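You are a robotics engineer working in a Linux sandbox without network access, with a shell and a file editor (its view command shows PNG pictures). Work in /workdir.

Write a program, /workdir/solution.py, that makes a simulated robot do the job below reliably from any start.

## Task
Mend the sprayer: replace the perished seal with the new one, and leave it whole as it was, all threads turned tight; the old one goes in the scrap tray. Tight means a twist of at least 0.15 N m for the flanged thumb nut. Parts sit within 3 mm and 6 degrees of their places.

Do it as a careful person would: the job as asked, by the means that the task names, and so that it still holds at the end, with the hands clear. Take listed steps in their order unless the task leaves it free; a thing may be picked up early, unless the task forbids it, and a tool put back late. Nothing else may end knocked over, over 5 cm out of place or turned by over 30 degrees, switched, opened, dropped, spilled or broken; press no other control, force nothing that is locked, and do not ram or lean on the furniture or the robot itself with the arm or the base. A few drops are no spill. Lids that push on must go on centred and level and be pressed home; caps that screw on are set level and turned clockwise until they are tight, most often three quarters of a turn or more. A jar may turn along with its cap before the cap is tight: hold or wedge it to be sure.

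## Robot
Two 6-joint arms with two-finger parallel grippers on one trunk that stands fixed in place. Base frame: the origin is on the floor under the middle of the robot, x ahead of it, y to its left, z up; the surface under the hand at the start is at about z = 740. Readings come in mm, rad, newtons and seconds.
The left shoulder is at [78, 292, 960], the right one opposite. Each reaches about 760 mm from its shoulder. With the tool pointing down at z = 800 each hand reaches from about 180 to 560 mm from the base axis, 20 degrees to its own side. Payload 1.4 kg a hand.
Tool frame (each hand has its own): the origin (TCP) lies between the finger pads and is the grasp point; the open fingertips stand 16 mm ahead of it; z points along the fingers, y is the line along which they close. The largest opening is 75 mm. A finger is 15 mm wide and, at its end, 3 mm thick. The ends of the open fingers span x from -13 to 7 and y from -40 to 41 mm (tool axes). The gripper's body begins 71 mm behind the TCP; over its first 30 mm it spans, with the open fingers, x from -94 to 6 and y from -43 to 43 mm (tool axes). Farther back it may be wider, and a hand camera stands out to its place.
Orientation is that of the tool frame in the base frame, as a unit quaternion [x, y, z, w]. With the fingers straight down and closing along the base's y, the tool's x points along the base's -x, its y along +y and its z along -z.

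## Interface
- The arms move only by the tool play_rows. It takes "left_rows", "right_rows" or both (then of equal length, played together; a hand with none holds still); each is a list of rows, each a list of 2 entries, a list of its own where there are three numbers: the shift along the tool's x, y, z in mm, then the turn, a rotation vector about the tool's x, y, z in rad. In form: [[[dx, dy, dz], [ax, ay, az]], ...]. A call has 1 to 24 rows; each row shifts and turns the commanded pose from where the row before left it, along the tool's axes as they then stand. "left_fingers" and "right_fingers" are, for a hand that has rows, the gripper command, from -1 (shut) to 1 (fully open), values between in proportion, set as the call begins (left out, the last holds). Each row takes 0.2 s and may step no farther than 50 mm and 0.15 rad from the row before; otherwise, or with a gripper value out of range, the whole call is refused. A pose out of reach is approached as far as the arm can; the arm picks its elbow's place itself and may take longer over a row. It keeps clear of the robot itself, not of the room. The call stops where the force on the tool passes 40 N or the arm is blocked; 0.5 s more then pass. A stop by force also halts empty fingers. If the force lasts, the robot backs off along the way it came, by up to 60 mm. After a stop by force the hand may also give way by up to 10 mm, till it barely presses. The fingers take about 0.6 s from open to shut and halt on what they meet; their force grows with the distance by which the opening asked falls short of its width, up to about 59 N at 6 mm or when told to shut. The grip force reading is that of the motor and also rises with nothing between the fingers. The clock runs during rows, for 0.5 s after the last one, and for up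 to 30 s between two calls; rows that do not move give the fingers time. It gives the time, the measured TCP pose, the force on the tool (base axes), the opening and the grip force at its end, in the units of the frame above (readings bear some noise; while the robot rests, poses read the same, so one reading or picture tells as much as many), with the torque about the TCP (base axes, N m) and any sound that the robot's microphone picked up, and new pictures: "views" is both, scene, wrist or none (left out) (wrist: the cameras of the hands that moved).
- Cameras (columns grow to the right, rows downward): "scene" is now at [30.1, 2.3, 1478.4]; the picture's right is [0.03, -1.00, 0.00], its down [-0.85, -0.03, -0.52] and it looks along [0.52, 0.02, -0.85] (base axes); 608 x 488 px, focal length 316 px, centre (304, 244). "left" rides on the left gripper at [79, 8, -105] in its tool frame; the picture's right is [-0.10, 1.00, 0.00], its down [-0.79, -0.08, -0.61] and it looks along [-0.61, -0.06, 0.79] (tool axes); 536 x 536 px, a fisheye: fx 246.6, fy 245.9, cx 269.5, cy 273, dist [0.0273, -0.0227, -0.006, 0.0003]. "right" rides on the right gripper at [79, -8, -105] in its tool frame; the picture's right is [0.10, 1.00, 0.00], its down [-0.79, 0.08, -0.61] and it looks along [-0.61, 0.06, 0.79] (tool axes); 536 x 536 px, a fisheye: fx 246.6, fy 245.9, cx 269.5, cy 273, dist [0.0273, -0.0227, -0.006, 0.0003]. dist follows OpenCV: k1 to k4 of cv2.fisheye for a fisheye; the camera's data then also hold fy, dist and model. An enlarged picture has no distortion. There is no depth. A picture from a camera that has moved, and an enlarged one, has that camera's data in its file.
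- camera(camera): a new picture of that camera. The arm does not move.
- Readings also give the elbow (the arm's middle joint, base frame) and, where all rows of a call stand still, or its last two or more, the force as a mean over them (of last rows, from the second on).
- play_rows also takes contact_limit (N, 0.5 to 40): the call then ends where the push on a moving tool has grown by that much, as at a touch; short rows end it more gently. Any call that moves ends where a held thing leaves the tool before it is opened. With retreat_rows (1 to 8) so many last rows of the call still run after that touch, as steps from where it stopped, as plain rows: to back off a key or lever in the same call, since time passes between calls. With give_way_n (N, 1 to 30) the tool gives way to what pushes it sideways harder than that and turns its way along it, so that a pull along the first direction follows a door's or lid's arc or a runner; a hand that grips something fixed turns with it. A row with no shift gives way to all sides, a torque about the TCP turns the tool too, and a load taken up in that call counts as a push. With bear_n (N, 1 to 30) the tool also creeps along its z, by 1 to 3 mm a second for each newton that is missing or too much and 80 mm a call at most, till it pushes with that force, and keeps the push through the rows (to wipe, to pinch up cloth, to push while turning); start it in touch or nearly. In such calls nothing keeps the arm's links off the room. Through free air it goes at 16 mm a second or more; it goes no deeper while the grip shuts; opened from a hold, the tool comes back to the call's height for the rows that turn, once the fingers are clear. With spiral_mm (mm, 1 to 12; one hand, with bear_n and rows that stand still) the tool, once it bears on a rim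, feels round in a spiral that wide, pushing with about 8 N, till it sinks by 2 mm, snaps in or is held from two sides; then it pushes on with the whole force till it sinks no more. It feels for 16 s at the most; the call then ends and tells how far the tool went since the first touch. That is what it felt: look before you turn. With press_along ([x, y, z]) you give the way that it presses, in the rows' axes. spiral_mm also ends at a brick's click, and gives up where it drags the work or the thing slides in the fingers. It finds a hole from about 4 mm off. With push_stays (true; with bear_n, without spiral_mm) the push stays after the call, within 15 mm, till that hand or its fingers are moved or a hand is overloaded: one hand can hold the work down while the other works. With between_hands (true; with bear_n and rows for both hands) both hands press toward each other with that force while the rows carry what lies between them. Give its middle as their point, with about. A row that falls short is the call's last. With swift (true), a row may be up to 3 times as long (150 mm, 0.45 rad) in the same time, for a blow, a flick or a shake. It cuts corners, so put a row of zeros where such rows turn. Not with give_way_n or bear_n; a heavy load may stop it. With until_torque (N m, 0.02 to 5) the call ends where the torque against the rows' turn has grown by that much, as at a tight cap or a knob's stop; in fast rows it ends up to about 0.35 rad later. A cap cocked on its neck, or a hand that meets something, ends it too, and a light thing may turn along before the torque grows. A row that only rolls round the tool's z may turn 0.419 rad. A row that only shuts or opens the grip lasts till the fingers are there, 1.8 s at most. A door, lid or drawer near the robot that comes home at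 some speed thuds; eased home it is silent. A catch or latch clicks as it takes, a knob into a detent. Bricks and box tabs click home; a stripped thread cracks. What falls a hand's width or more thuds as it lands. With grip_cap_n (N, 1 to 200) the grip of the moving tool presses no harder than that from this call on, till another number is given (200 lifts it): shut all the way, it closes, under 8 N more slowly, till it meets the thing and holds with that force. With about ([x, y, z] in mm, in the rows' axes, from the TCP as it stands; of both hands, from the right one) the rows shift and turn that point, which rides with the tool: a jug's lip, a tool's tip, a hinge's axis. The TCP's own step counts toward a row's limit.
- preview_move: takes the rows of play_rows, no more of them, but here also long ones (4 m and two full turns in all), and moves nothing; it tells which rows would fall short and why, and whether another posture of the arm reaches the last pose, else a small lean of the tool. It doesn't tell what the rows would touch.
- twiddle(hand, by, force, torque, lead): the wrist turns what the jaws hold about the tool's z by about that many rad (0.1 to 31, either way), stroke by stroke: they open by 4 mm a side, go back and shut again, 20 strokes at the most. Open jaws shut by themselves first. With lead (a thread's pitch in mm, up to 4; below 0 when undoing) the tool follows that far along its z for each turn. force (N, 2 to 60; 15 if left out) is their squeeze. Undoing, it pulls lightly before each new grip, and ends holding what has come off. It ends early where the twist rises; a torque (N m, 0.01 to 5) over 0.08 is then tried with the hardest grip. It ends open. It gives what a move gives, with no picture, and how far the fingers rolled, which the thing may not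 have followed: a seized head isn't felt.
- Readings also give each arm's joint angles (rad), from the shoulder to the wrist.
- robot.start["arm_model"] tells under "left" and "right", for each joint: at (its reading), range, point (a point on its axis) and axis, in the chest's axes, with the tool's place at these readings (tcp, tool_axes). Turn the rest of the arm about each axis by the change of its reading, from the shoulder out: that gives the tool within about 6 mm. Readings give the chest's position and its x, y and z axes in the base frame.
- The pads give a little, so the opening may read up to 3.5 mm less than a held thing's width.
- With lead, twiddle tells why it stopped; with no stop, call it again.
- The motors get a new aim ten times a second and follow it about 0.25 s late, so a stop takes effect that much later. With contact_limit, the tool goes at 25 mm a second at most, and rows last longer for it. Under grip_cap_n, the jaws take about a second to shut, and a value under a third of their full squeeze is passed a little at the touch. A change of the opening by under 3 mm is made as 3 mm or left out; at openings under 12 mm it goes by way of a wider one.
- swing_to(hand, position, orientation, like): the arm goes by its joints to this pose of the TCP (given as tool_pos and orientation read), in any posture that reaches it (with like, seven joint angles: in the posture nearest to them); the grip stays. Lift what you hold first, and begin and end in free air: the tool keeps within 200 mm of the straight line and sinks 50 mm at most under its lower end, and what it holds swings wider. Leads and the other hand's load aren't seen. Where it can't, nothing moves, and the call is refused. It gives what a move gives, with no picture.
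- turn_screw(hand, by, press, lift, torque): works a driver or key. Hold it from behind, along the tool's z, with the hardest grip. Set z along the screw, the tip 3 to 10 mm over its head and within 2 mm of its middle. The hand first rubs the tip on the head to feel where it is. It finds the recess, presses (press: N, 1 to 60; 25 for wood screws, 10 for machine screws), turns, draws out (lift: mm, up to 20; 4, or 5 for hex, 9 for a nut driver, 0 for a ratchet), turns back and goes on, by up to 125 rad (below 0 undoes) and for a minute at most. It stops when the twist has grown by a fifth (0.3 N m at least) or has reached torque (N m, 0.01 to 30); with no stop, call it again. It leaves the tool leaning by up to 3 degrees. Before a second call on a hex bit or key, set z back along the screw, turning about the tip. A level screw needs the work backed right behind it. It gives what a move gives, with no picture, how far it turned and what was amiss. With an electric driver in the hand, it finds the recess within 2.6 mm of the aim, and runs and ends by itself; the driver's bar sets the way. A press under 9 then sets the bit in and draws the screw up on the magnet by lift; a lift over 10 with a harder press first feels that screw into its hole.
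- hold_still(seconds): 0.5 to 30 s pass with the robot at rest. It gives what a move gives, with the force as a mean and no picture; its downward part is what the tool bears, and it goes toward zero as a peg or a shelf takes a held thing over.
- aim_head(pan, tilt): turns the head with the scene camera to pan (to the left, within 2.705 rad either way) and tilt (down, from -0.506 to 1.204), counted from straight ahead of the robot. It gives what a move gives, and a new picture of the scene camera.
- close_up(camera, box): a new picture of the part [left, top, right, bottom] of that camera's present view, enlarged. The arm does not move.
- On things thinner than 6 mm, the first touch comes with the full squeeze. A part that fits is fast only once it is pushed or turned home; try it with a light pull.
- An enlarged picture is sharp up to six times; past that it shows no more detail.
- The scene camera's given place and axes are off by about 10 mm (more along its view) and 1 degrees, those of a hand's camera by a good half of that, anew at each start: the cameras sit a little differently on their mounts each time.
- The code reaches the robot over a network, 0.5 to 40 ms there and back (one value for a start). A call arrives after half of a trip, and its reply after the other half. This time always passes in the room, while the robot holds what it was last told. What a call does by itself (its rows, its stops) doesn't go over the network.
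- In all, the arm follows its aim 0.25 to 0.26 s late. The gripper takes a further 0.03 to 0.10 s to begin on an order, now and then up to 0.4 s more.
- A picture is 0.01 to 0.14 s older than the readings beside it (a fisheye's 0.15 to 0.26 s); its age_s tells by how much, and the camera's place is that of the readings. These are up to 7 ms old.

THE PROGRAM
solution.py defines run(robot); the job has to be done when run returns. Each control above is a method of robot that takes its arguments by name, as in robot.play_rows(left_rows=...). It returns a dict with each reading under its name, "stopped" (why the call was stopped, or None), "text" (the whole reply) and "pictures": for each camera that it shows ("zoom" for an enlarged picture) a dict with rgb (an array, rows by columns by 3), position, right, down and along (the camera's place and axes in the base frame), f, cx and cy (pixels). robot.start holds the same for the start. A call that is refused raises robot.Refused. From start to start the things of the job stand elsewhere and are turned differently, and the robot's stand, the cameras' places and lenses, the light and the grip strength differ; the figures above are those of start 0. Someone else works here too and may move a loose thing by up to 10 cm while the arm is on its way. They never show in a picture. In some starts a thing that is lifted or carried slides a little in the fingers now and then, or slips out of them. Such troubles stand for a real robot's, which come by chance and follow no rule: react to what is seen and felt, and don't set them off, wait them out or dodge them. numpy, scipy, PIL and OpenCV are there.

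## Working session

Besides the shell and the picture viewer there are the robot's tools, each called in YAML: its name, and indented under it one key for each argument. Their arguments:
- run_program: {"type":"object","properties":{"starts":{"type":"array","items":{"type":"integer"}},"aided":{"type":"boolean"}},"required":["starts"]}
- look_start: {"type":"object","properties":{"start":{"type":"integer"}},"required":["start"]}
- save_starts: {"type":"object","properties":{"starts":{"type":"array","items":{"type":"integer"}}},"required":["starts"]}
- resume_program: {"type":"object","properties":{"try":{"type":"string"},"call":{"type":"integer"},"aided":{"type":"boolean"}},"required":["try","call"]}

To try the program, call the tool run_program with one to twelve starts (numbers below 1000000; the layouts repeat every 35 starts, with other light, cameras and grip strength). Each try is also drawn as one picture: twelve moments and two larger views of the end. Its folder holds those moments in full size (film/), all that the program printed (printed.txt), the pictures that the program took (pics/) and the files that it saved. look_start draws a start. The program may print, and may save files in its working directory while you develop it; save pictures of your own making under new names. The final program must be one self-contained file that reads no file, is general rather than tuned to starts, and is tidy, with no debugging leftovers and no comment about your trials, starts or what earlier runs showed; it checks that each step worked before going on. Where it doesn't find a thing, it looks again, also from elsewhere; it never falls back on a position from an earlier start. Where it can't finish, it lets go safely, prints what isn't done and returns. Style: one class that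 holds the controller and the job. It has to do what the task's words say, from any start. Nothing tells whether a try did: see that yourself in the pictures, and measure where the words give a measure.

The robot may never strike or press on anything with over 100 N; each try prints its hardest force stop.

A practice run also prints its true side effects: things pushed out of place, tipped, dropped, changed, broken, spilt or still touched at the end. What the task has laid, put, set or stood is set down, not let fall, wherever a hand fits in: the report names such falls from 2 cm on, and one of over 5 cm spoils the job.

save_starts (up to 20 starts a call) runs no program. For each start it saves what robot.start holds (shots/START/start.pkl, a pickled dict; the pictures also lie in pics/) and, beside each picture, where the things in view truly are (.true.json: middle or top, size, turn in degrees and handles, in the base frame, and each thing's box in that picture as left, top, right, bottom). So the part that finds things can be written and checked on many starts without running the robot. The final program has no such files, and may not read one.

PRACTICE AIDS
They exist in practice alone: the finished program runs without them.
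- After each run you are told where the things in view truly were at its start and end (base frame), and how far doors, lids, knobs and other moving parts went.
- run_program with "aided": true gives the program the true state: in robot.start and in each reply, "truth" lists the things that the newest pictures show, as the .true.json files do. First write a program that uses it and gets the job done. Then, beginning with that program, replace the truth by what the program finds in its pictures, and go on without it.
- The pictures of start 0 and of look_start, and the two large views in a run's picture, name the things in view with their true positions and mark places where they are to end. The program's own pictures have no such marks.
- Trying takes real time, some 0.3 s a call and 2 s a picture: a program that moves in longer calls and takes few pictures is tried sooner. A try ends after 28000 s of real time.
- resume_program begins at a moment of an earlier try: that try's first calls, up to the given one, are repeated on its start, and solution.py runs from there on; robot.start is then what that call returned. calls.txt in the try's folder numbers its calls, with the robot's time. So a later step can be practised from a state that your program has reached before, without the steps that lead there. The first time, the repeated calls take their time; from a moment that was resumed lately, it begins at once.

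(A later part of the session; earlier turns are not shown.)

```bash
cd /workdir; cat src/a_head.py src/a_parts.py src/b_core.py
```

```text
"""Mend the sprayer: strip the valve, scrap the perished seal, rebuild it on the new one.

Lengths are in mm and poses are 4 x 4 matrices. The bench frame has its origin on the
table under the valve's stem, z up and -y along the valve's handle.
"""
import cv2
import numpy as np
from scipy.optimize import least_squares
from scipy.spatial.transform import Rotation

UP = np.array([0.0, 0.0, 1.0])
HANDS = ("left", "right")
JOINTS = [0, 1, 3, 4, 5, 6]
TABLE_Z = 740.0
STEM_TOP = 139.0

PLATE = (55.0, 85.1)
FINGER_OUTLINE = (
    ([(7, 39.0, 12.6), (7, 39.73, 10.22), (7, 40.84, 4.12), (7, 42.37, -4.32), (7, 43.81, -11.98)], 2.0),
    ([(7, 38.0, 13.4), (7, 38.8, 13.4)], 0.2),
    ([(3.6, 37.5, 16.2), (-4.5, 37.5, 16.25)], 1.0),
    ([(-6.6, 37.5, 15.5), (-12.55, 37.5, 9.12), (-18.87, 37.5, 2.11), (-22.9, 37.5, -3.66)], 1.5),
)
PARTS = {
    "valve": dict(seat=0, circles=[], walls=[], tubes=[(-1, 25, 62, 82), (-1, 15, 45, 63), (-1, 5, 82, 139)]),
    "old seal": dict(seat=82, circles=[], walls=[], tubes=[(6, 22.5, 0, 10)]),
    "new seal": dict(seat=82, circles=[(22.5, 10), (22.5, 0), (6, 10)], walls=[], tubes=[(6, 22.5, 0, 10)]),
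    "strainer": dict(seat=92, circles=[], walls=[], tubes=[(6, 24.5, 0, 12)]),
    "face": dict(seat=104, circles=[], walls=[], tubes=[(6, 26.5, 0, 10), (6, 20, 9, 20)]),
    "ring": dict(seat=114, circles=[(29, 9.1), (29, 0)], walls=[], tubes=[(21, 29, 0, 9.1)]),
    "nut": dict(seat=124, circles=[(23.6, 2.4), (14, 19.4), (4.17, 19.3)], walls=[], tubes=[(4.2, 23.6, 0, 2.4), (4.2, 14, 1.5, 19.4)]),
}


class Unfinished(Exception):
    """A step could not be done."""


class SprayerJob:
    """The controller of both arms, their cameras and the job."""

    def __init__(self, robot):
        self.robot = robot
        self.now = robot.start
        chest = self.pose(np.array(self.now["chest axes"]).T, self.now["chest position"])
        self.arm = {hand: self.arm_model(self.now["arm_model"][hand], chest) for hand in HANDS}
        self.base = {hand: self.pose(at=(0, 0, -TABLE_Z)) for hand in HANDS}
        self.offsets = {hand: np.zeros(6) for hand in HANDS}
        self.mount = {hand: np.eye(4) for hand in HANDS}
        self.trim = {hand: np.eye(4) for hand in HANDS}
        self.sightings = {hand: [] for hand in HANDS}
        self.aim = {hand: self.joints(hand) for hand in HANDS}
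        play = np.array([4, 10, 10, 7, 5, 5]) * 1e-3
        self.play = {hand: np.array([-play, play]) for hand in HANDS}
        self.room = np.eye(4)
        self.stack = ["old seal", "strainer", "face", "ring", "nut"]
        self.lying = {}
        self.held = {hand: None for hand in HANDS}

    # ------------------------------------------------------------------ geometry

    @staticmethod
    def pose(turn=None, at=(0, 0, 0)):
        """A pose from a rotation (matrix or rotation vector) and a position."""
        pose = np.eye(4)
        if turn is not None:
            turn = np.asarray(turn, float)
            pose[:3, :3] = turn if turn.ndim == 2 else cv2.Rodrigues(turn)[0]
        pose[:3, 3] = at
        return pose

    @staticmethod
    def inverse(pose):
        return np.linalg.inv(pose)

    @staticmethod
    def apply(pose, points):
        return np.asarray(points, float) @ pose[:3, :3].T + pose[:3, 3]

    @staticmethod
    def unit(vectors):
        return vectors / np.maximum(np.linalg.norm(vectors, axis=-1, keepdims=True), 1e-9)

    @staticmethod
    def gap(goal, pose):
        """The shift and the turn that lead from pose to goal, as six numbers."""
        turn = Rotation.from_matrix(goal[:3, :3] @ pose[:3, :3].T).as_rotvec()
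        return np.r_[goal[:3, 3] - pose[:3, 3], turn]

    def nudged(self, pose, shift=(0, 0, 0), turn=(0, 0, 0), about=None):
        """The pose turned about a point (its own origin by default) and shifted."""
        about = pose[:3, 3] if about is None else np.asarray(about, float)
        return self.pose(turn, about + shift) @ self.pose(at=-about) @ pose

    def stance(self, at, heading, lean):
        """A tool pose with the fingers down and leaning toward the heading, away from the camera."""
        turn = Rotation.from_euler("ZY", [heading, -lean]).as_matrix()
        return self.pose(turn @ np.diag([-1.0, 1.0, -1.0]), at)

    # ------------------------------------------------------------------ kinematics

    def arm_model(self, model, chest):
        left, _, right = np.linalg.svd(np.array(model["tool_axes"]).T)
        return dict(
            at=np.array(model["at"])[JOINTS],
            range=np.array(model["range"])[JOINTS],
            points=self.apply(chest, np.array(model["point"])[JOINTS]),
            axes=self.unit(np.array(model["axis"])[JOINTS] @ chest[:3, :3].T),
            tool=chest @ self.pose(left @ right, model["tcp"]))

    def forward(self, hand, angles):
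        """The tool's pose in the robot's frame and its Jacobian."""
        arm, pose, axes, points = self.arm[hand], np.eye(4), [], []
        for axis, point, angle in zip(arm["axes"], arm["points"], angles - arm["at"]):
            axes.append(pose[:3, :3] @ axis)
            points.append(self.apply(pose, point))
            joint = self.pose(axis * angle)
            joint[:3, 3] = point - joint[:3, :3] @ point
            pose = pose @ joint
        pose = pose @ arm["tool"]
        return pose, np.hstack([np.cross(axes, pose[:3, 3] - points), axes]).T

    def solve(self, hand, goal, angles):
        """Joint readings that bring the tool to a bench pose, and by how much they miss it."""
        goal = self.inverse(self.base[hand]) @ self.inverse(self.trim[hand]) @ goal
        low, high = self.arm[hand]["range"].T
        low = np.maximum(low + 0.04, [-9, -9, 0.4, -9, -9, -9])
        weight = np.array([1, 1, 1, 200, 200, 200])
        for _ in range(40):
            pose, jacobian = self.forward(hand, angles + self.offsets[hand])
            miss = self.gap(goal, pose) * weight
            if np.linalg.norm(miss) < 0.02:
                break
            jacobian = jacobian * weight[:, None]
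            step = np.linalg.solve(jacobian.T @ jacobian + 9 * np.eye(6), jacobian.T @ miss)
            angles = np.clip(angles + step * min(1, 0.3 / np.abs(step).max()), low, high - 0.04)
        return angles, np.linalg.norm(miss)

    def read_pose(self, hand):
        turn = Rotation.from_quat(self.now[hand + "_orientation"]).as_matrix()
        return self.pose(turn, self.now[hand + "_tool_pos"])

    def joints(self, hand):
        """The joint readings, sharpened with the finer reading of the tool's pose."""
        angles = np.array(self.now[hand + "_joint angles"])[JOINTS]
        pose, jacobian = self.forward(hand, angles)
        noise = np.diag([0.1] * 3 + [1e-3] * 3) ** 2 / 8e-4 ** 2
        miss = self.gap(self.read_pose(hand), pose)
        return angles + jacobian.T @ np.linalg.solve(jacobian @ jacobian.T + noise, miss)

    def tool(self, hand):
        """Where the tool truly is in the bench frame, as far as is known."""
        return self.trim[hand] @ self.base[hand] @ self.forward(hand, self.joints(hand) + self.offsets[hand])[0]

    def heading(self, hand, at):
        """The direction from the shoulder to a point."""
        away = np.asarray(at) - self.apply(self.base[hand], self.arm[hand]["points"][0])
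        return np.arctan2(away[1], away[0])

    def reaches(self, hand, goal):
        angles, miss = self.solve(hand, goal, self.arm[hand]["at"])
        return miss < 0.5 and angles[2] > 0.65

    def learn(self, hand, seen):
        """Take in a tool pose seen by the camera: refit the joints' offsets and the robot's stand."""
        self.sightings[hand].append((self.joints(hand), seen))
        kept = []
        for angles, pose in reversed(self.sightings[hand]):
            if all(np.abs(angles - other).max() > 0.08 for other, _ in kept):
                kept.append((angles, pose))
        self.sightings[hand] = kept[::-1]

        def base(x):
            return self.pose(x[9] * UP, x[6:9]) @ self.room

        def misses(x):
            rows = [x / np.array([0.03, 0.03, 0.03, 0.05, 0.05, 0.05, 15, 15, 2, 0.04])]
            for angles, pose in kept:
                miss = self.gap(pose, base(x) @ self.forward(hand, angles + x[:6])[0])
                rows.append(miss / np.array([0.8] * 3 + [0.006] * 3))
            return np.concatenate(rows)

        x = least_squares(misses, np.zeros(10), x_scale=[0.01] * 6 + [4] * 3 + [0.01], max_nfev=6).x
        self.offsets[hand], self.base[hand], self.trim[hand] = x[:6], base(x), np.eye(4)
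        self.trim[hand] = self.pose(at=seen[:3, 3] - self.tool(hand)[:3, 3])

    # ------------------------------------------------------------------ motion

    def call(self, name, **arguments):
        reply = getattr(self.robot, name)(**arguments)
        if "left_tool_pos" in reply:
            self.now = reply
        return reply

    def play_rows(self, hand, rows, **options):
        for first in range(0, len(rows), 24):
            reply = self.call("play_rows", **{hand + "_rows": rows[first:first + 24]}, **options)
            if reply["stopped"]:
                self.aim[hand] = self.joints(hand)
                return False
        return True

    def follow(self, hand, path, free=True):
        """Lead the tool through bench poses, one a row, pulling each joint across its play."""
        angles = anchor = self.joints(hand)
        play, last, rows = self.play[hand], self.forward(hand, self.aim[hand])[0], []
        for goal in path:
            angles, miss = self.solve(hand, goal, angles)
            if miss > 15:
                raise Unfinished(f"a place is out of the {hand} arm's reach")
            anchor = np.clip(anchor, angles - 0.004, angles + 0.004)
            way = (angles - anchor) / 0.004
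            shares = np.array([1 - way, 1 + way]) / 2
            self.aim[hand] = angles + (shares * play).sum(0)
            whole = self.gap(self.forward(hand, self.aim[hand])[0], last)
            parts = int(np.ceil(max(np.linalg.norm(whole[:3]) / 48, np.linalg.norm(whole[3:]) / 0.145, 1)))
            for _ in range(parts):
                axes = last[:3, :3].T
                rows.append([(axes @ whole[:3] / parts).tolist(), (axes @ whole[3:] / parts).tolist()])
                last = self.nudged(last, whole[:3] / parts, whole[3:] / parts)
        if not self.play_rows(hand, rows):
            return False
        if free:
            play += 0.4 * shares * np.clip(angles - self.joints(hand), -0.02, 0.02)
            np.clip(play, -0.05, 0.05, out=play)
        return True

    def move(self, hand, goal, speed=30.0, free=True):
        """Go straight to a pose at up to speed mm a row, easing in and out."""
        start = self.tool(hand)
        way = self.gap(goal, start)
        length = max(np.linalg.norm(way[:3]), np.linalg.norm(way[3:]) * 280)
        count = int(np.ceil(1.5 * length / speed + min(2, length / 4)))
        shares = (1 - np.cos(np.pi * np.arange(1, count + 1) / count)) / 2
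        return self.follow(hand, [self.nudged(start, s * way[:3], s * way[3:]) for s in shares], free)

    def settle(self, hand, goal, within=0.6, speed=20.0, tries=8):
        """Go to a pose in free air and creep up on it until the readings agree."""
        for _ in range(tries):
            miss = self.gap(goal, self.tool(hand))
            if np.linalg.norm(miss[:3]) < within and np.linalg.norm(miss[3:]) < 0.015 * max(1, within):
                return True
            if not self.move(hand, goal, speed):
                return False
        return np.linalg.norm(self.gap(goal, self.tool(hand))[:3]) < 2 * within

    def fingers(self, hand, opening, force=None):
        """Set the opening, or shut with a force; gives the opening that results."""
        options = {hand + "_fingers": float(np.clip(opening / 37.5 - 1, -1, 1))}
        if force:
            options["grip_cap_n"] = force
        self.play_rows(hand, [[[0, 0, 0], [0, 0, 0]]] * (8 if force else 3), **options)
        return self.now[hand + "_grip_width"]

    # ------------------------------------------------------------------ pictures

    def view(self, picture, hand=None):
        """A picture with its camera's pose in the bench frame."""
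        left, _, right = np.linalg.svd(np.array([picture[k] for k in ("right", "down", "along")]).T)
        camera = self.pose(left @ right, picture["position"])
        if hand:
            on_tool = self.mount[hand] @ self.inverse(self.read_pose(hand)) @ camera
            camera = self.tool(hand) @ on_tool
        else:
            camera = self.room @ camera
        image = cv2.GaussianBlur(picture["rgb"].astype(np.float32), (0, 0), 0.8)
        return dict(pose=camera, eye=camera[:3, 3], image=image, dist=picture.get("dist"),
                    f=np.array([picture["f"], picture.get("fy", picture["f"])]),
                    centre=np.array([picture["cx"], picture["cy"]]))

    def look(self, camera):
        picture = self.call("camera", camera=camera)["pictures"][camera]
        return self.view(picture, camera if camera in HANDS else None)

    def zoom(self, camera, whole, at, radius):
        """An enlarged picture of a ball round a point, which the whole view shows."""
        height, width = whole["image"].shape[:2]
        half = np.clip(whole["f"][0] * radius / np.linalg.norm(at - whole["eye"]), 40, 130)
        half = half * np.array([width / height, 1])
        middle = np.clip(self.project(whole, at), half, np.array([width, height]) - half)
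        box = [int(v) for v in (*(middle - half), *(middle + half))]
        picture = self.call("close_up", camera=camera, box=box)["pictures"]["zoom"]
        return self.view(picture, camera if camera in HANDS else None)

    @staticmethod
    def project(view, points):
        local = (points - view["eye"]) @ view["pose"][:3, :3]
        if view["dist"] is None:
            return view["centre"] + view["f"] * local[..., :2] / np.maximum(local[..., 2:], 1e-3)
        radius = np.maximum(np.linalg.norm(local[..., :2], axis=-1, keepdims=True), 1e-9)
        angle = np.arctan2(radius, local[..., 2:])
        bent = angle * np.polyval([*view["dist"][::-1], 1], angle * angle)
        return view["centre"] + view["f"] * local[..., :2] * bent / radius

    @staticmethod
    def sample(image, pixels):
        """The image's values at pixel positions (rows by columns by 2)."""
        pixels = (pixels - 0.5).astype(np.float32)
        return cv2.remap(image, pixels[..., 0], pixels[..., 1], cv2.INTER_LINEAR, borderMode=cv2.BORDER_REPLICATE)

    @staticmethod
    def shows(view, pixels):
        inside = ((pixels > 4) & (pixels < np.array(view["image"].shape[1::-1]) - 4)).all(-1)
        if view["dist"] is not None:
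            inside &= np.linalg.norm(pixels - view["centre"], axis=-1) < 255
        return inside

    # ------------------------------------------------------------------ fitting shapes to edges

    def edge_offsets(self, view, pixels, normals, reach):
        """How far along each normal the best edge lies, in pixels, and how strong it is."""
        steps = np.arange(-reach - 1.5, reach + 1.6, 0.5)
        values = self.sample(view["image"], pixels[:, None] + steps[:, None] * normals[:, None])
        light = (values[:, 2:] + values[:, :-2]).mean(-1) / 2
        slope = np.sqrt(((values[:, 2:] - values[:, :-2]) ** 2).mean(-1) * 140 / (light + 20))
        before, middle, after, steps = slope[:, :-2], slope[:, 1:-1], slope[:, 2:], steps[2:-2]
        merit = middle * (middle >= before) * (middle > after) * np.exp(-0.5 * (steps / (0.8 * reach)) ** 2)
        best = np.arange(len(pixels)), merit.argmax(1)
        bend = np.minimum(before[best] - 2 * middle[best] + after[best], -1e-6)
        found = merit[best] > 0
        return found * (steps[best[1]] + 0.25 * (before[best] - after[best]) / bend), found * middle[best]

    def match(self, view, shape, pose, reach):
        """Pair the shape's visible edge points with the picture's edges within reach mm."""
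        points, tangents = shape(self.apply(self.inverse(pose), view["eye"]))
        points, tangents = self.apply(pose, points), tangents @ pose[:3, :3].T
        pixels = self.project(view, points)
        keep = self.shows(view, pixels)
        if view.get("masked"):
            keep &= ~view["masked"](points)
        if keep.sum() < 3:
            return None
        points, pixels = points[keep], pixels[keep]
        along = self.unit(self.project(view, points + 0.2 * tangents[keep]) - pixels)
        normals = along[:, ::-1] * [-1, 1]
        reach = max(1.5, reach * view["f"][0] / np.linalg.norm(points.mean(0) - view["eye"]))
        offsets, strength = self.edge_offsets(view, pixels, normals, reach)
        slopes = np.stack([((self.project(view, points + 0.1 * axis) - pixels) * normals).sum(1) * 10
                           for axis in np.eye(3)], 1)
        return points, slopes, offsets, np.clip((strength - 1.5) / 5, 0, 1), np.full(len(points), reach / 3)

    def fit(self, views, shape, pose, reaches, middle=(0, 0, 0), doubt=(30, 30, 30, 0.2, 0.2, 0.2), prior=None):
        """Refine a shape's pose on the edges; gives the pose and the share of edge points that agree."""
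        prior = pose if prior is None else prior
        stiffness, centre = np.diag(1 / np.square(doubt, dtype=float)), self.pose(at=middle)
        for reach in reaches:
            pairs = [pair for pair in (self.match(view, shape, pose, reach) for view in views) if pair]
            if not pairs:
                return pose, 0.0
            points, slopes, offsets, trust, spread = map(np.concatenate, zip(*pairs))
            pivot = self.apply(pose, middle)
            jacobian = np.hstack([slopes, np.cross(points - pivot, slopes)])
            pull, step = stiffness @ self.gap(prior @ centre, pose @ centre), np.zeros(6)
            for _ in range(6):
                weight = trust / (1 + ((offsets - jacobian @ step) / spread) ** 2) ** 2 / (2 * spread) ** 2
                step = np.linalg.solve(stiffness + jacobian.T @ (jacobian * weight[:, None]),
                                       pull + jacobian.T @ (weight * offsets))
            pose = self.nudged(pose, step[:3], step[3:], pivot)
        return pose, float(np.mean((np.abs(offsets - jacobian @ step) < 2 * spread) * (trust > 0.2)))

    @staticmethod
    def edge_field(view, blur):
        """The direction of the edges at each pixel (as a doubled angle), whatever their contrast."""
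        image = np.sqrt(view["image"] + 10)
        gx, gy = cv2.Sobel(image, cv2.CV_32F, 1, 0) / 8, cv2.Sobel(image, cv2.CV_32F, 0, 1) / 8
        xx, xy, yy = (gx * gx).mean(2), (gx * gy).mean(2), (gy * gy).mean(2)
        return cv2.GaussianBlur(np.dstack([xx - yy, 2 * xy]) / (xx + yy + 0.04)[..., None], (0, 0), blur)

    def agreement(self, view, field, points, tangents):
        """For each row of edge points, how well the picture's edges run along them."""
        pixels = self.project(view, points)
        u, v = np.moveaxis(self.unit(self.project(view, points + 0.5 * tangents) - pixels), -1, 0)
        edges = self.sample(field, pixels)
        return ((edges[..., 0] * (v * v - u * u) - edges[..., 1] * 2 * u * v) * self.shows(view, pixels)).mean(1)

    def sweep(self, view, shape, poses, middle, span, step, keep=4):
        """Swing each pose about the camera by up to span rad; gives the poses that suit the edges best."""
        field, eye, found = self.edge_field(view, max(1.0, 0.6 * step * view["f"][0])), view["eye"], []
        grid = np.arange(-span, span + 1e-9, step)
        for pose in poses:
            points, tangents = shape(self.apply(self.inverse(pose), eye))
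            sight = self.unit(self.apply(pose, middle) - eye)
            across = self.unit(np.cross(sight, view["pose"][:3, 1]))
            turns = (grid[:, None, None] * across + grid[:, None] * np.cross(sight, across)).reshape(-1, 3)
            swings = Rotation.from_rotvec(turns).as_matrix().transpose(0, 2, 1)
            merit = self.agreement(view, field, (self.apply(pose, points) - eye) @ swings + eye,
                                   tangents @ pose[:3, :3].T @ swings)
            found.append((merit.max(), self.nudged(pose, turn=turns[merit.argmax()], about=eye)))
        return [pose for _, pose in sorted(found, key=lambda item: -item[0])[:keep]]

    # ------------------------------------------------------------------ shapes

    @staticmethod
    def circle(radius, z, centre=(0, 0)):
        angles = np.linspace(0, 2 * np.pi, int(12 + 2.5 * radius), endpoint=False)
        cos, sin = np.cos(angles), np.sin(angles)
        return (np.stack([centre[0] + radius * cos, centre[1] + radius * sin, z + 0 * cos], 1),
                np.stack([-sin, cos, 0 * cos], 1))

    def line(self, start, end, spacing):
        start, way = np.asarray(start, float), np.subtract(end, start)
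        count = max(1, int(np.linalg.norm(way) / spacing))
        return start + ((np.arange(count) + 0.5) / count)[:, None] * way, np.tile(self.unit(way), (count, 1))

    def rod(self, start, end, radius, eye, spacing):
        """The two outlines of a cylinder."""
        axis = self.unit(np.subtract(end, start))
        toward = eye - start - axis * (axis @ (eye - start))
        cos = min(1.0, radius / np.linalg.norm(toward))
        toward = self.unit(toward)
        sides = [radius * (cos * toward + s * np.sqrt(1 - cos * cos) * np.cross(axis, toward)) for s in (-1, 1)]
        return [self.line(start + side, end + side, spacing) for side in sides]

    def visible(self, edges, eye, tubes=(), boxes=()):
        """Those edge points that no tube about z (radii, heights) and no box hides from the eye."""
        points, tangents = (np.vstack(column) for column in zip(*edges))
        steps = np.r_[np.arange(0.7, 12, 0.7), np.arange(12, 40, 1.5), np.arange(40, 170, 3.0)]
        rays = points[:, None] + steps[:, None] * self.unit(eye - points)[:, None]
        radius, z = np.hypot(rays[..., 0], rays[..., 1]), rays[..., 2]
        hidden = np.zeros(radius.shape, bool)
        for inner, outer, bottom, top in tubes:
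            hidden |= (radius > inner + 0.4) & (radius < outer - 0.4) & (z > bottom + 0.4) & (z < top - 0.4)
        for low, high in boxes:
            hidden |= ((rays > low) & (rays < high)).all(-1)
        keep = ~hidden.any(1)
        return points[keep], tangents[keep]

    def finger_shape(self, eye):
        """The outline of the fully open fingertips in the tool's frame."""
        edges = [self.line(np.multiply(start, (1, side, 1)), np.multiply(end, (1, side, 1)), spacing)
                 for outline, spacing in FINGER_OUTLINE for start, end in zip(outline, outline[1:])
                 for side in (-1, 1)]
        return self.visible(edges, eye)

    def part_edges(self, name, eye, z=0.0):
        part = PARTS[name]
        edges = [self.circle(radius, z + height) for radius, height in part["circles"]]
        for radius, bottom, top in part["walls"]:
            edges += self.rod(np.array([0, 0, z + bottom]), np.array([0, 0, z + top]), radius, eye, 2.0)
        return edges, [(inner, outer, z + bottom, z + top) for inner, outer, bottom, top in part["tubes"]]

    def part_shape(self, name, blocked=()):
        """The shape of a part that stands on z = 0, partly hidden by further tubes."""
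        def shape(eye):
            edges, tubes = self.part_edges(name, eye)
            return self.visible(edges, eye, [*tubes, *blocked])
        return shape

    def stand_shape(self, eye):
        """The shape of the stand with the parts that are on it now."""
        edges, tubes = self.part_edges("valve", eye)
        for axis, (half, other) in enumerate((PLATE, PLATE[::-1])):
            for side in (-1, 1):
                out, along = side * np.eye(3)[axis], (other - 5) * np.eye(3)[1 - axis]
                middle = out * (half - 0.2) + UP * (4.2 if eye @ out > half else 11.7)
                edges.append(self.line(middle - along, middle + along, 5.0))
        edges += [self.circle(5.15, 15.4, (x, y)) for x in (-42.25, 42.25) for y in (-72.25, 72.25)]
        for name in self.stack:
            more, solid = self.part_edges(name, eye, PARTS[name]["seat"])
            edges, tubes = edges + more, tubes + solid
        handle = self.rod(np.array([0, -65, 39.8]), np.array([0, -122, 30.6]), 12.7, eye, 5.0)
        block = ((-22, -25, 0), (22, 25, 45))
        pieces = (self.visible(edges, eye, tubes, [block, ((-12, -127, 20), (12, -14, 55))]),
                  self.visible(handle, eye, tubes, [block]))
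        return tuple(np.vstack(column) for column in zip(*pieces))

    # ------------------------------------------------------------------ finding the stand

    def top_view(self, view, x, y, z):
        """The picture as seen from straight above, on the grid x by y at height z, and what of it is shown."""
        points = np.stack([*np.meshgrid(x, y, indexing="ij"), np.full((len(x), len(y)), float(z))], -1)
        pixels = self.project(view, points)
        return self.sample(view["image"], pixels), self.shows(view, pixels)

    def find_stand(self):
        """Find the stand with the head's camera and make it the origin of the bench frame."""
        self.room = self.base["left"]
        whole = self.look("scene")
        x, y = np.arange(150, 800, 4.0), np.arange(-500, 500, 4.0)
        light = np.log(self.top_view(whole, x, y, 10)[0].mean(2) + 15)
        u, v = np.meshgrid(*[np.arange(-132, 133, 4.0)] * 2, indexing="ij")
        spots = []
        for yaw in np.arange(0, np.pi, np.pi / 18):
            a, b = u * np.cos(yaw) + v * np.sin(yaw), v * np.cos(yaw) - u * np.sin(yaw)
            within = np.abs(a) < PLATE[0], np.abs(b) < PLATE[1]
            zones = [within[0] & within[1]]
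            zones += [within[1] & (np.abs(s * a - PLATE[0] - 14) < 8) for s in (-1, 1)]
            zones += [within[0] & (np.abs(s * b - PLATE[1] - 14) < 8) for s in (-1, 1)]
            means = [cv2.filter2D(light, -1, zone / zone.sum()) for zone in zones]
            merit = np.min(means[1:], 0) + np.mean(means[1:], 0) - 2 * means[0]
            i, j = np.unravel_index(merit.argmax(), merit.shape)
            spots.append((merit[i, j], np.array([x[i], y[j], 0]), yaw))
        _, at, yaw = max(spots, key=lambda spot: spot[0])
        near, middle = self.zoom("scene", whole, at + 50 * UP, 170), 50 * UP
        guesses = [self.pose((yaw + half + turn) * UP, at) for half in (0, np.pi) for turn in (-0.2, -0.1, 0, 0.1, 0.2)]
        stand, share = max((self.fit([near], self.stand_shape, guess, (6, 4, 3, 2, 1.5), middle,
                                     (30, 30, 10, 0.02, 0.02, 0.2))
                            for guess in self.sweep(near, self.stand_shape, guesses, middle, 0.04, 0.004)),
                           key=lambda fit: fit[1])
        if share < 0.55:
            return False
        sight = self.apply(stand, middle) - near["eye"]
        foot = near["eye"] + sight * (middle[2] - near["eye"][2]) / sight[2] - middle
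        self.room = self.inverse(self.pose(np.arctan2(stand[1, 0], stand[0, 0]) * UP, foot)) @ self.room
        self.base = {hand: self.room for hand in HANDS}
        return True

    def find_fingers(self, hand):
        """See where the open fingertips are, which tells how the hand's camera sits on its mount."""
        tool, middle, whole = self.tool(hand), 10 * UP, self.look(hand)
        tips = self.apply(tool, middle)
        guesses = [self.nudged(tool, (tips - whole["eye"]) * k) for k in np.arange(-0.12, 0.13, 0.04)]
        views, doubt = [whole, self.zoom(hand, whole, tips, 56)], (30, 30, 30, 0.02, 0.02, 0.02)
        seen, share = max((self.fit(views, self.finger_shape,
                                    self.nudged(tool, self.apply(guess, middle) - tips),
                                    (3, 2, 1, 1, 0.6, 0.4), middle, doubt)
                           for guess in self.sweep(whole, self.finger_shape, guesses, middle, 0.14, 0.008)),
                          key=lambda fit: fit[1])
        if share < 0.75:
            return False
        self.mount[hand] = self.inverse(seen) @ tool @ self.mount[hand]
        return True

    def sight_stand(self, hand, views, wide=False):
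        """Fit the stand in a hand's views, and correct the arm's model and the views by it."""
        middle, guesses, reaches = 70 * UP, [np.eye(4)], (3, 2, 1.2, 0.8, 0.6)
        if wide:
            sight = middle - views[0]["eye"]
            guesses = [self.nudged(np.eye(4), sight * depth, self.unit(sight) * roll + UP * yaw, middle)
                       for depth in (-0.08, 0, 0.08) for roll in (-0.08, 0, 0.08) for yaw in (-0.08, 0, 0.08)]
            guesses = [self.fit(views[:1], self.stand_shape, guess, (6, 5, 4, 3, 2), middle)[0]
                       for guess in self.sweep(views[0], self.stand_shape, guesses, middle, 0.22, 0.016, 6)]
        stand, share = max((self.fit(views, self.stand_shape, guess, reaches, middle) for guess in guesses),
                           key=lambda fit: fit[1])
        if share < 0.72:
            return not wide and self.sight_stand(hand, views, wide=True)
        self.learn(hand, self.inverse(stand) @ self.tool(hand))
        for view in views:
            view["pose"] = self.inverse(stand) @ view["pose"]
            view["eye"] = view["pose"][:3, 3]
        return True
```

```bash
cd /workdir; cat src/dev.py b.sh e4.py e6.py off.py mont.py
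```

```text
import pickle, time, sys, traceback, os
np.set_printoptions(precision=2, suppress=True, linewidth=200)
LOG = open('dbg.txt', 'w') if __name__ != 'offline' else sys.stdout
def P(*a): print(*a, file=LOG, flush=True)
class Dev(SprayerJob):
    n = 0
    def call(self, name, **kw):
        r = super().call(name, **kw); self.n += 1
        if r.get('stopped'): P('  STOPPED', self.n, name, r['stopped'])
        extra = [l for l in r['text'].split('\n') if 'sound' in l or 'microphone' in l or 'heard' in l]
        if extra: P('  SOUND', self.n, extra)
        if r.get('truth'): self.truth = {t['name']: t for t in r['truth'] if 'centre' in t} | {k: v for k, v in getattr(self, 'truth', {}).items() if k not in [t['name'] for t in r['truth']]}
        return r
    def st(self, h, tag=''):
        T = self.tool(h)
        P(f'[{self.n} t{self.now["time_s"]}]', tag, h[0], T[:3, 3], 'lag', np.round((self.aim[h] - self.joints(h)) * 1e3), 'F', self.now[h + '_force'], 'T', self.now[h + '_ft_torque'], 'w', self.now[h + '_grip_width'], self.now[h + '_grasp_force'])
    def keep(self, tag, **kw):
        def slim(v):
            if isinstance(v, dict) and 'image' in v: return {k: (x.astype(np.float16) if k == 'image' else x) for k, x in v.items() if not callable(x)}
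            if isinstance(v, list): return [slim(x) for x in v]
            return v
        os.makedirs('k', exist_ok=True)
        pickle.dump({k: slim(v) for k, v in kw.items()} | dict(stack=list(self.stack), tag=tag), open(f'k/{self.n:04d}_{tag}.pkl', 'wb'))
    def state(self, fn='state.pkl'):
        pickle.dump({k: v for k, v in self.__dict__.items() if k not in ('robot', 'now')}, open(fn, 'wb')); P('state', fn, 'at call', self.n)
    def load(self, fn):
        self.__dict__.update(pickle.load(open(fn, 'rb')))
def resume(robot, fn):
    j = Dev.__new__(Dev); j.load(fn); j.robot = robot; j.now = robot.start; return j
#!/bin/bash
cd /workdir; cat src/a_head.py src/a_parts.py src/b_core.py $(ls src/c_*.py 2>/dev/null) src/dev.py $1 > solution.py; python3 -m py_compile solution.py
def prep(j):
    for h,s in (('left',1),('right',-1)): j.move(h,j.stance((290,s*400,260),0,0))
    P('stand',j.find_stand(),j.inverse(j.room)[:3,3],j.inverse(j.room)[:2,0])
    h='left'; az=j.heading(h,[0,0,0]); d=np.array([np.cos(az),np.sin(az),0])
    j.move(h,j.stance(-110*d+240*UP,az,0.1)); P('fingers',j.find_fingers(h),j.mount[h])
    for k,(back,z,da,lean) in enumerate([(60,225,0,.25),(20,200,.5,.35),(20,200,-.5,.35),(0,185,0,.4)]):
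        j.move(h,j.stance(-back*d+z*UP,az+da,lean)); w=j.look(h); vs=[w,j.zoom(h,w,120*UP,45)]; a=j.tool(h)
        P('sight',j.sight_stand(h,vs,k==0),j.gap(j.tool(h),a)*[1,1,1,57,57,57],np.degrees(j.offsets[h]))
    return h,az,d
def run(robot):
    j=Dev(robot); h,az,d=prep(j); j.state()
    rng=np.random.default_rng(0)
    for k in range(6):
        g=j.stance(185*UP+rng.normal(size=3)*(8 if k%2==0 else 2),az,0.4); n=j.n; E=[]
        for i in range(6):
            j.move(h,g,20); e=j.gap(g,j.tool(h)); E.append((np.linalg.norm(e[:2]),e[2]))
        P(np.round(np.array(E).T,1).tolist(),np.round(j.play[h]*1e3).ravel())
    j.settle(h,j.stance(185*UP,az,0.0)); w=j.look(h); a=j.tool(h); j.sight_stand(h,[w,j.zoom(h,w,120*UP,45)]); P(j.gap(j.tool(h),a))
    j.fingers(h,44)
    j.settle(h,j.stance(160*UP,az,0.0),speed=10); j.st(h,'hover')
    j.settle(h,j.stance(147*UP,az,0.0),speed=10); j.st(h,'at nut'); w=j.look(h); j.zoom(h,w,130*UP,45)
    j.state('state2.pkl')
    r=j.call('twiddle',hand=h,by=-12.0,force=15,lead=-2.0); P([l for l in r['text'].split('\n') if not l.startswith(('left_','right_','chest'))]); j.st(h); w=j.look(h); j.zoom(h,w,130*UP,45); P(j.truth['flanged thumb nut'])
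    r=j.call('twiddle',hand=h,by=-25.0,force=15,lead=-2.0); P([l for l in r['text'].split('\n') if not l.startswith(('left_','right_','chest'))]); j.st(h); w=j.look(h); j.zoom(h,w,130*UP,45); P(j.truth['flanged thumb nut'])
def gp(j,at,az,lean):
    T=j.stance((0,0,0),az,lean)
    return j.nudged(T,np.asarray(at,float)+UP*(3.2*np.cos(lean)+3.6*np.sin(lean))-j.apply(T,(1,0,13)))
def arc(j,h,z0,z1,a0,a1,lean,free,rate=0.14):
    n=int(abs(a1-a0)/rate)+2
    return j.follow(h,[gp(j,(0,0,z0+(z1-z0)*s),a0+(a1-a0)*s,lean) for s in np.arange(1,n+1)/n],free)
def nutz(j,h,z):
    w=j.look(h); vs=[w,j.zoom(h,w,(z+5)*UP,42)]
    j.stack=j.stack[:4]; a=j.tool(h); ok=j.sight_stand(h,vs); b=j.tool(h)
    T,q=j.fit(vs[1:],j.part_shape('nut'),j.pose(at=z*UP),(3,2,1,.6,.4),10*UP)
    j.keep('nut',views=vs,T=T)
    t=j.truth['flanged thumb nut']; P('   nut',ok,j.gap(b,a)[:3],T[:3,3],T[:2,2],round(q,2),t['centre'],t['yaw'],t['tilt']); return T[2,3]
def run(robot):
    j=resume(robot,'/workdir/runs/010_start14/state2.pkl'); h='left'; az=j.heading(h,[0,0,0]); lean=0.18; z=124; D=1.6
    j.fingers(h,40); j.settle(h,gp(j,(0,0,z+7),az,lean),1); a=az
    for k in range(26):
        arc(j,h,z+7,z+7,a,az-D,lean,True); j.settle(h,gp(j,(0,0,z+7),az-D,lean),1); 
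        w=j.fingers(h,0,25); j.st(h,f'{k} grip'); dz=2*D/2/np.pi*1.25
        arc(j,h,z+7,z+7+dz,az-D,az+D,lean,False); a=az+D; j.st(h,'   turned'); z+=dz
        if z>129:
            T0=j.tool(h); j.move(h,j.nudged(T0,8*UP),5,False); rise=j.tool(h)[2,3]-T0[2,3]; j.st(h,f'   pull {rise:.1f}')
            if rise>4: nutz(j,h,z+rise); break
            j.move(h,gp(j,(0,0,z+7),a,lean),5,False)
        j.fingers(h,40)
        if k%2==1 or z>129: z=nutz(j,h,z)
    j.state()
import glob,pickle,json,numpy as np,cv2,sys
from PIL import Image
src=''.join(open('/workdir/'+f).read() for f in ['src/a_head.py','src/a_parts.py','src/b_core.py']+sorted(glob.glob('src/c_*.py',root_dir='/workdir'))+['src/dev.py'])
_n=__name__; __name__='offline'; exec(compile(src,'sol','exec')); __name__=_n
from vis import tile
class Fake:
    def __init__(s,n): s.start=pickle.load(open(f'/workdir/shots/{n}/start.pkl','rb'))
def job(n=0): return SprayerJob(Fake(n))
def kept(fn):
    d=pickle.load(open(fn,'rb'))
    for k,v in d.items():
        for x in (v if isinstance(v,list) else [v]):
            if isinstance(x,dict) and 'image' in x: x['image']=x['image'].astype(np.float32)
    return d
def draw(j,v,items,k=1,reach=0.8,crop=None):
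    im=cv2.resize(np.clip(v['image'],0,255).astype(np.uint8),None,fx=k,fy=k,interpolation=cv2.INTER_CUBIC)
    for shape,pose in items:
        m=j.match(v,shape,pose,reach)
        if m is None: continue
        for uv,o,tr,sp in zip(j.project(v,m[0]),m[2],m[3],m[4]):
            cv2.circle(im,(int(uv[0]*k),int(uv[1]*k)),1,(0,255,0) if abs(o)<2*sp and tr>.2 else (255,0,255),-1)
    return im if crop is None else im[crop[1]*k:crop[3]*k,crop[0]*k:crop[2]*k]
import sys,glob
from PIL import Image
def mont(files,out,cols=3,scale=1.0):
    ims=[Image.open(f).convert('RGB') for f in files]
    w=max(i.width for i in ims); h=max(i.height for i in ims)
    rows=(len(ims)+cols-1)//cols
    W=Image.new('RGB',(w*cols,h*rows))
    for k,i in enumerate(ims): W.paste(i,((k%cols)*w,(k//cols)*h))
    if scale!=1: W=W.resize((int(W.width*scale),int(W.height*scale)),Image.LANCZOS)
    W.save(out)
if __name__=='__main__':
    cols=int(sys.argv[1]); sc=float(sys.argv[2])
    print(sys.argv[3:])
    mont(sys.argv[3:],'pics/a.png',cols,sc)
```

```bash
cd /workdir; cat summ.py; python3 summ.py | cut -c1-200; cat shots/0/pics/*scene*.true.json | head -c 2500
```

```text
import json,pickle
for s in range(35):
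    T={}
    for c in ['scene','left','right']:
        for t in json.load(open(f'shots/{s}/pics/000_{c}.true.json'))['things']:
            if 'centre' in t: T[t['name']]=t
    st=pickle.load(open(f'shots/{s}/start.pkl','rb'))
    f=lambda n: (tuple(int(v) for v in T[n]['centre'][:2])+(int(T[n]['yaw']),)) if n in T else None
    print(s, 'L',[int(v) for v in st['left_tool_pos']],'R',[int(v) for v in st['right_tool_pos']], 'nut',f('flanged thumb nut'),'seal',f('new seal'),'brd',f('yellow spares board'),'tray',f('scrap tray'),'leaf',f('leaflet'), T['flanged thumb nut']['centre'][2] if 'flanged thumb nut' in T else '')
0 L [275, 190, 1019] R [263, -74, 1021] nut (465, 111, -90) seal (433, 291, -33) brd (420, 322, -91) tray (465, -210, -113) leaf None 874.0
1 L [278, 185, 1020] R [265, -56, 1021] nut (365, 61, -90) seal (321, 298, 176) brd (324, 324, -64) tray (375, -224, -55) leaf (662, 31, -107) 874.0
2 L [249, 108, 1020] R [264, -67, 1020] nut (515, 61, -90) seal (515, 259, 145) brd (530, 290, -91) tray (533, -234, -65) leaf None 874.0
3 L [313, 241, 1020] R [268, -50, 1019] nut (465, 111, -90) seal (503, 280, 126) brd (475, 330, -81) tray (450, -145, -63) leaf None 874.0
4 L [248, 111, 1020] R [299, -145, 1020] nut (365, 11, -90) seal (404, 295, 142) brd (369, 273, -93) tray (320, -251, -67) leaf (613, -74, -78) 874.0
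5 L [257, 94, 1020] R [302, -151, 1024] nut (465, -39, -90) seal (440, 220, 159) brd (395, 222, -108) tray (412, -303, -118) leaf None 874.0
6 L [301, 140, 1021] R [256, -97, 1021] nut (465, 61, -90) seal (479, 280, 99) brd (444, 313, -98) tray (452, -236, -100) leaf None 874.0
7 L [253, 97, 1020] R [284, -173, 1020] nut (465, -39, -90) seal (451, 212, -106) brd (448, 211, -91) tray (474, -358, -129) leaf None 874.0
8 L [264, 65, 1020] R [273, -191, 1020] nut (415, -39, -90) seal (443, 201, -48) brd (417, 219, -108) tray (383, -355, -109) leaf None 874.0
9 L [297, 261, 1020] R [395, -299, 884] nut (415, 111, -90) seal (367, 326, -49) brd (394, 366, -72) tray (392, -126, -109) leaf None 874.0
10 L [286, 172, 1020] R [266, -61, 1021] nut (515, 111, -90) seal (548, 350, 9) brd (498, 377, -91) tray (455, -124, -101) leaf None 874.0
11 L [278, 186, 1022] R [260, -78, 1021] nut (365, 61, -90) seal (405, 269, 78) brd (397, 303, -70) tray (413, -220, -83) leaf None 874.0
12 L [278, 183, 1020] R [256, -87, 1020] nut (415, 61, -90) seal (402, 313, 33) brd (381, 286, -83) tray (399, -181, -105) leaf None 874.0
13 L [302, 255, 1020] R [398, -299, 884] nut (515, 111, -90) seal (546, 371, -16) brd (504, 366, -110) tray (564, -202, -76) leaf None 874.0
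14 L [296, 298, 1020] R [396, -301, 884] nut (365, 111, -90) seal (362, 316, -51) brd (364, 380, -93) tray (370, -119, -82) leaf None 874.0
15 L [329, 284, 1021] R [394, -300, 884] nut (465, 111, -90) seal (459, 305, 62) brd (491, 368, -76) tray (439, -148, -82) leaf None 874.0
16 L [302, 137, 1021] R [256, -95, 1020] nut (365, 11, -90) seal (334, 257, 48) brd (333, 228, -98) tray (407, -282, -76) leaf (669, 19, -94) 874.0
17 L [295, 262, 1020] R [398, -298, 884] nut (415, 161, -90) seal (383, 392, -19) brd (410, 408, -125) tray (427, -124, -59) leaf None 874.0
18 L [275, 186, 1020] R [263, -67, 1021] nut (365, 61, -90) seal (308, 279, 21) brd (315, 321, -93) tray (382, -224, -118) leaf (666, 22, -82) 874.0
19 L [255, 92, 1020] R [299, -155, 1024] nut (415, 11, -90) seal (412, 255, 176) brd (348, 241, -102) tray (409, -286, -51) leaf (655, -68, -94) 874.0
20 L [298, 149, 1021] R [258, -89, 1021] nut (465, 61, -90) seal (402, 301, -174) brd (435, 334, -111) tray (415, -247, -124) leaf None 874.0
21 L [292, 162, 1021] R [266, -54, 1020] nut (515, 61, -90) seal (471, 315, -175) brd (462, 321, -94) tray (490, -218, -90) leaf None 874.0
22 L [298, 259, 1020] R [266, -64, 1020] nut (415, 111, -90) seal (410, 374, 8) brd (368, 348, -85) tray (409, -150, -99) leaf None 874.0
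23 L [307, 248, 1021] R [262, -69, 1021] nut (515, 111, -90) seal (550, 327, 114) brd (529, 348, -108) tray (557, -137, -102) leaf None 874.0
24 L [277, 189, 1020] R [262, -63, 1020] nut (465, 111, -90) seal (429, 389, -76) brd (406, 373, -113) tray (453, -169, -101) leaf None 874.0
25 L [311, 240, 1020] R [393, -299, 885] nut (415, 161, -90) seal (427, 389, 16) brd (447, 396, -85) tray (382, -150, -63) leaf (704, 197, -84) 874.0
26 L [287, 272, 1020] R [395, -301, 884] nut (415, 111, -90) seal (416, 394, -167) brd (404, 380, -103) tray (412, -102, -95) leaf None 874.0
27 L [288, 168, 1020] R [254, -100, 1020] nut (515, 61, -90) seal (530, 319, -60) brd (481, 275, -87) tray (465, -169, -80) leaf None 874.0
28 L [273, 193, 1020] R [269, -52, 1021] nut (415, 111, -90) seal (454, 295, 84) brd (441, 345, -73) tray (455, -149, -113) leaf None 874.0
29 L [274, 189, 1019] R [256, -88, 1020] nut (515, 61, -90) seal (504, 278, -146) brd (516, 291, -111) tray (534, -167, -93) leaf None 874.0
30 L [276, 185, 1020] R [251, -103, 1020] nut (515, 61, -90) seal (492, 273, -84) brd (503, 321, -110) tray (507, -159, -82) leaf None 874.0
31 L [299, 150, 1020] R [256, -97, 1020] nut (415, 11, -90) seal (390, 260, 7) brd (393, 233, -82) tray (376, -264, -91) leaf None 874.0
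32 L [288, 268, 1019] R [397, -300, 884] nut (465, 161, -90) seal (512, 438, 160) brd (485, 422, -96) tray (436, -153, -88) leaf None 874.0
33 L [280, 178, 1020] R [257, -92, 1020] nut (515, 61, -90) seal (478, 258, 92) brd (513, 314, -102) tray (538, -174, -111) leaf None 874.0
34 L [316, 236, 1020] R [397, -296, 884] nut (465, 161, -90) seal (481, 434, -15) brd (475, 416, -101) tray (488, -154, -105) leaf None 874.0
{"time_s": 0.0, "things": [{"name": "new seal", "centre": [433.0, 291.0, 753.0], "size": [45.0, 45.0, 10.0], "yaw": -33.0, "tilt": 0, "foot_top_z": [748.0, 758.0], "box": [192, 249, 211, 266]}, {"name": "gauze strainer", "centre": [465.0, 111.0, 838.0], "size": [49.0, 49.0, 12.0], "yaw": -90.0, "tilt": 0, "foot_top_z": [832.0, 844.0], "box": [259, 231, 279, 240]}, {"name": "spray face", "centre": [465.0, 111.0, 854.0], "size": [53.0, 53.0, 20.0], "yaw": -90.0, "tilt": 0, "foot_top_z": [844.0, 864.0]}, {"name": "bumper ring", "centre": [465.0, 111.0, 859.0], "size": [58.0, 58.0, 10.0], "yaw": -90.0, "tilt": 0, "foot_top_z": [854.0, 864.0], "box": [255, 214, 280, 237]}, {"name": "flanged thumb nut", "centre": [465.0, 111.0, 874.0], "size": [47.0, 47.0, 20.0], "yaw": -90.0, "tilt": 0, "foot_top_z": [864.0, 884.0], "box": [257, 214, 277, 232]}, {"name": "perished seal", "centre": [465.0, 111.0, 827.0], "size": [45.0, 45.0, 10.0], "yaw": -90.0, "tilt": 0, "foot_top_z": [822.0, 832.0]}, {"name": "scrap tray", "top": [465.0, -210.0, 744.0], "size": [116.0, 116.0], "yaw": 67.0}, {"name": "spray valve stand", "centre": [465.0, 90.0, 809.0], "size": [212.0, 110.0, 139.0], "yaw": -90.0, "tilt": 0, "foot_top_z": [740.0, 879.0], "box": [237, 219, 320, 269]}, {"name": "yellow spares board", "centre": [420.0, 322.0, 744.0], "size": [200.0, 200.0, 8.0], "yaw": -91.0, "tilt":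 0, "foot_top_z": [740.0, 748.0], "box": [139, 231, 234, 301]}, {"name": "scrap tray", "centre": [465.0, -210.0, 755.0], "size": [130.0, 130.0, 30.0], "yaw": -113.0, "tilt": 0, "foot_top_z": [740.0, 770.0], "box": [363, 234, 425, 281]}]}
```

```bash
cd /workdir; python3 mont.py 3 1 shots/{0,2,8,12,14,17}/pics/*scene.png
```

```text
['shots/0/pics/000_scene.png', 'shots/2/pics/000_scene.png', 'shots/8/pics/000_scene.png', 'shots/12/pics/000_scene.png', 'shots/14/pics/000_scene.png', 'shots/17/pics/000_scene.png']
```

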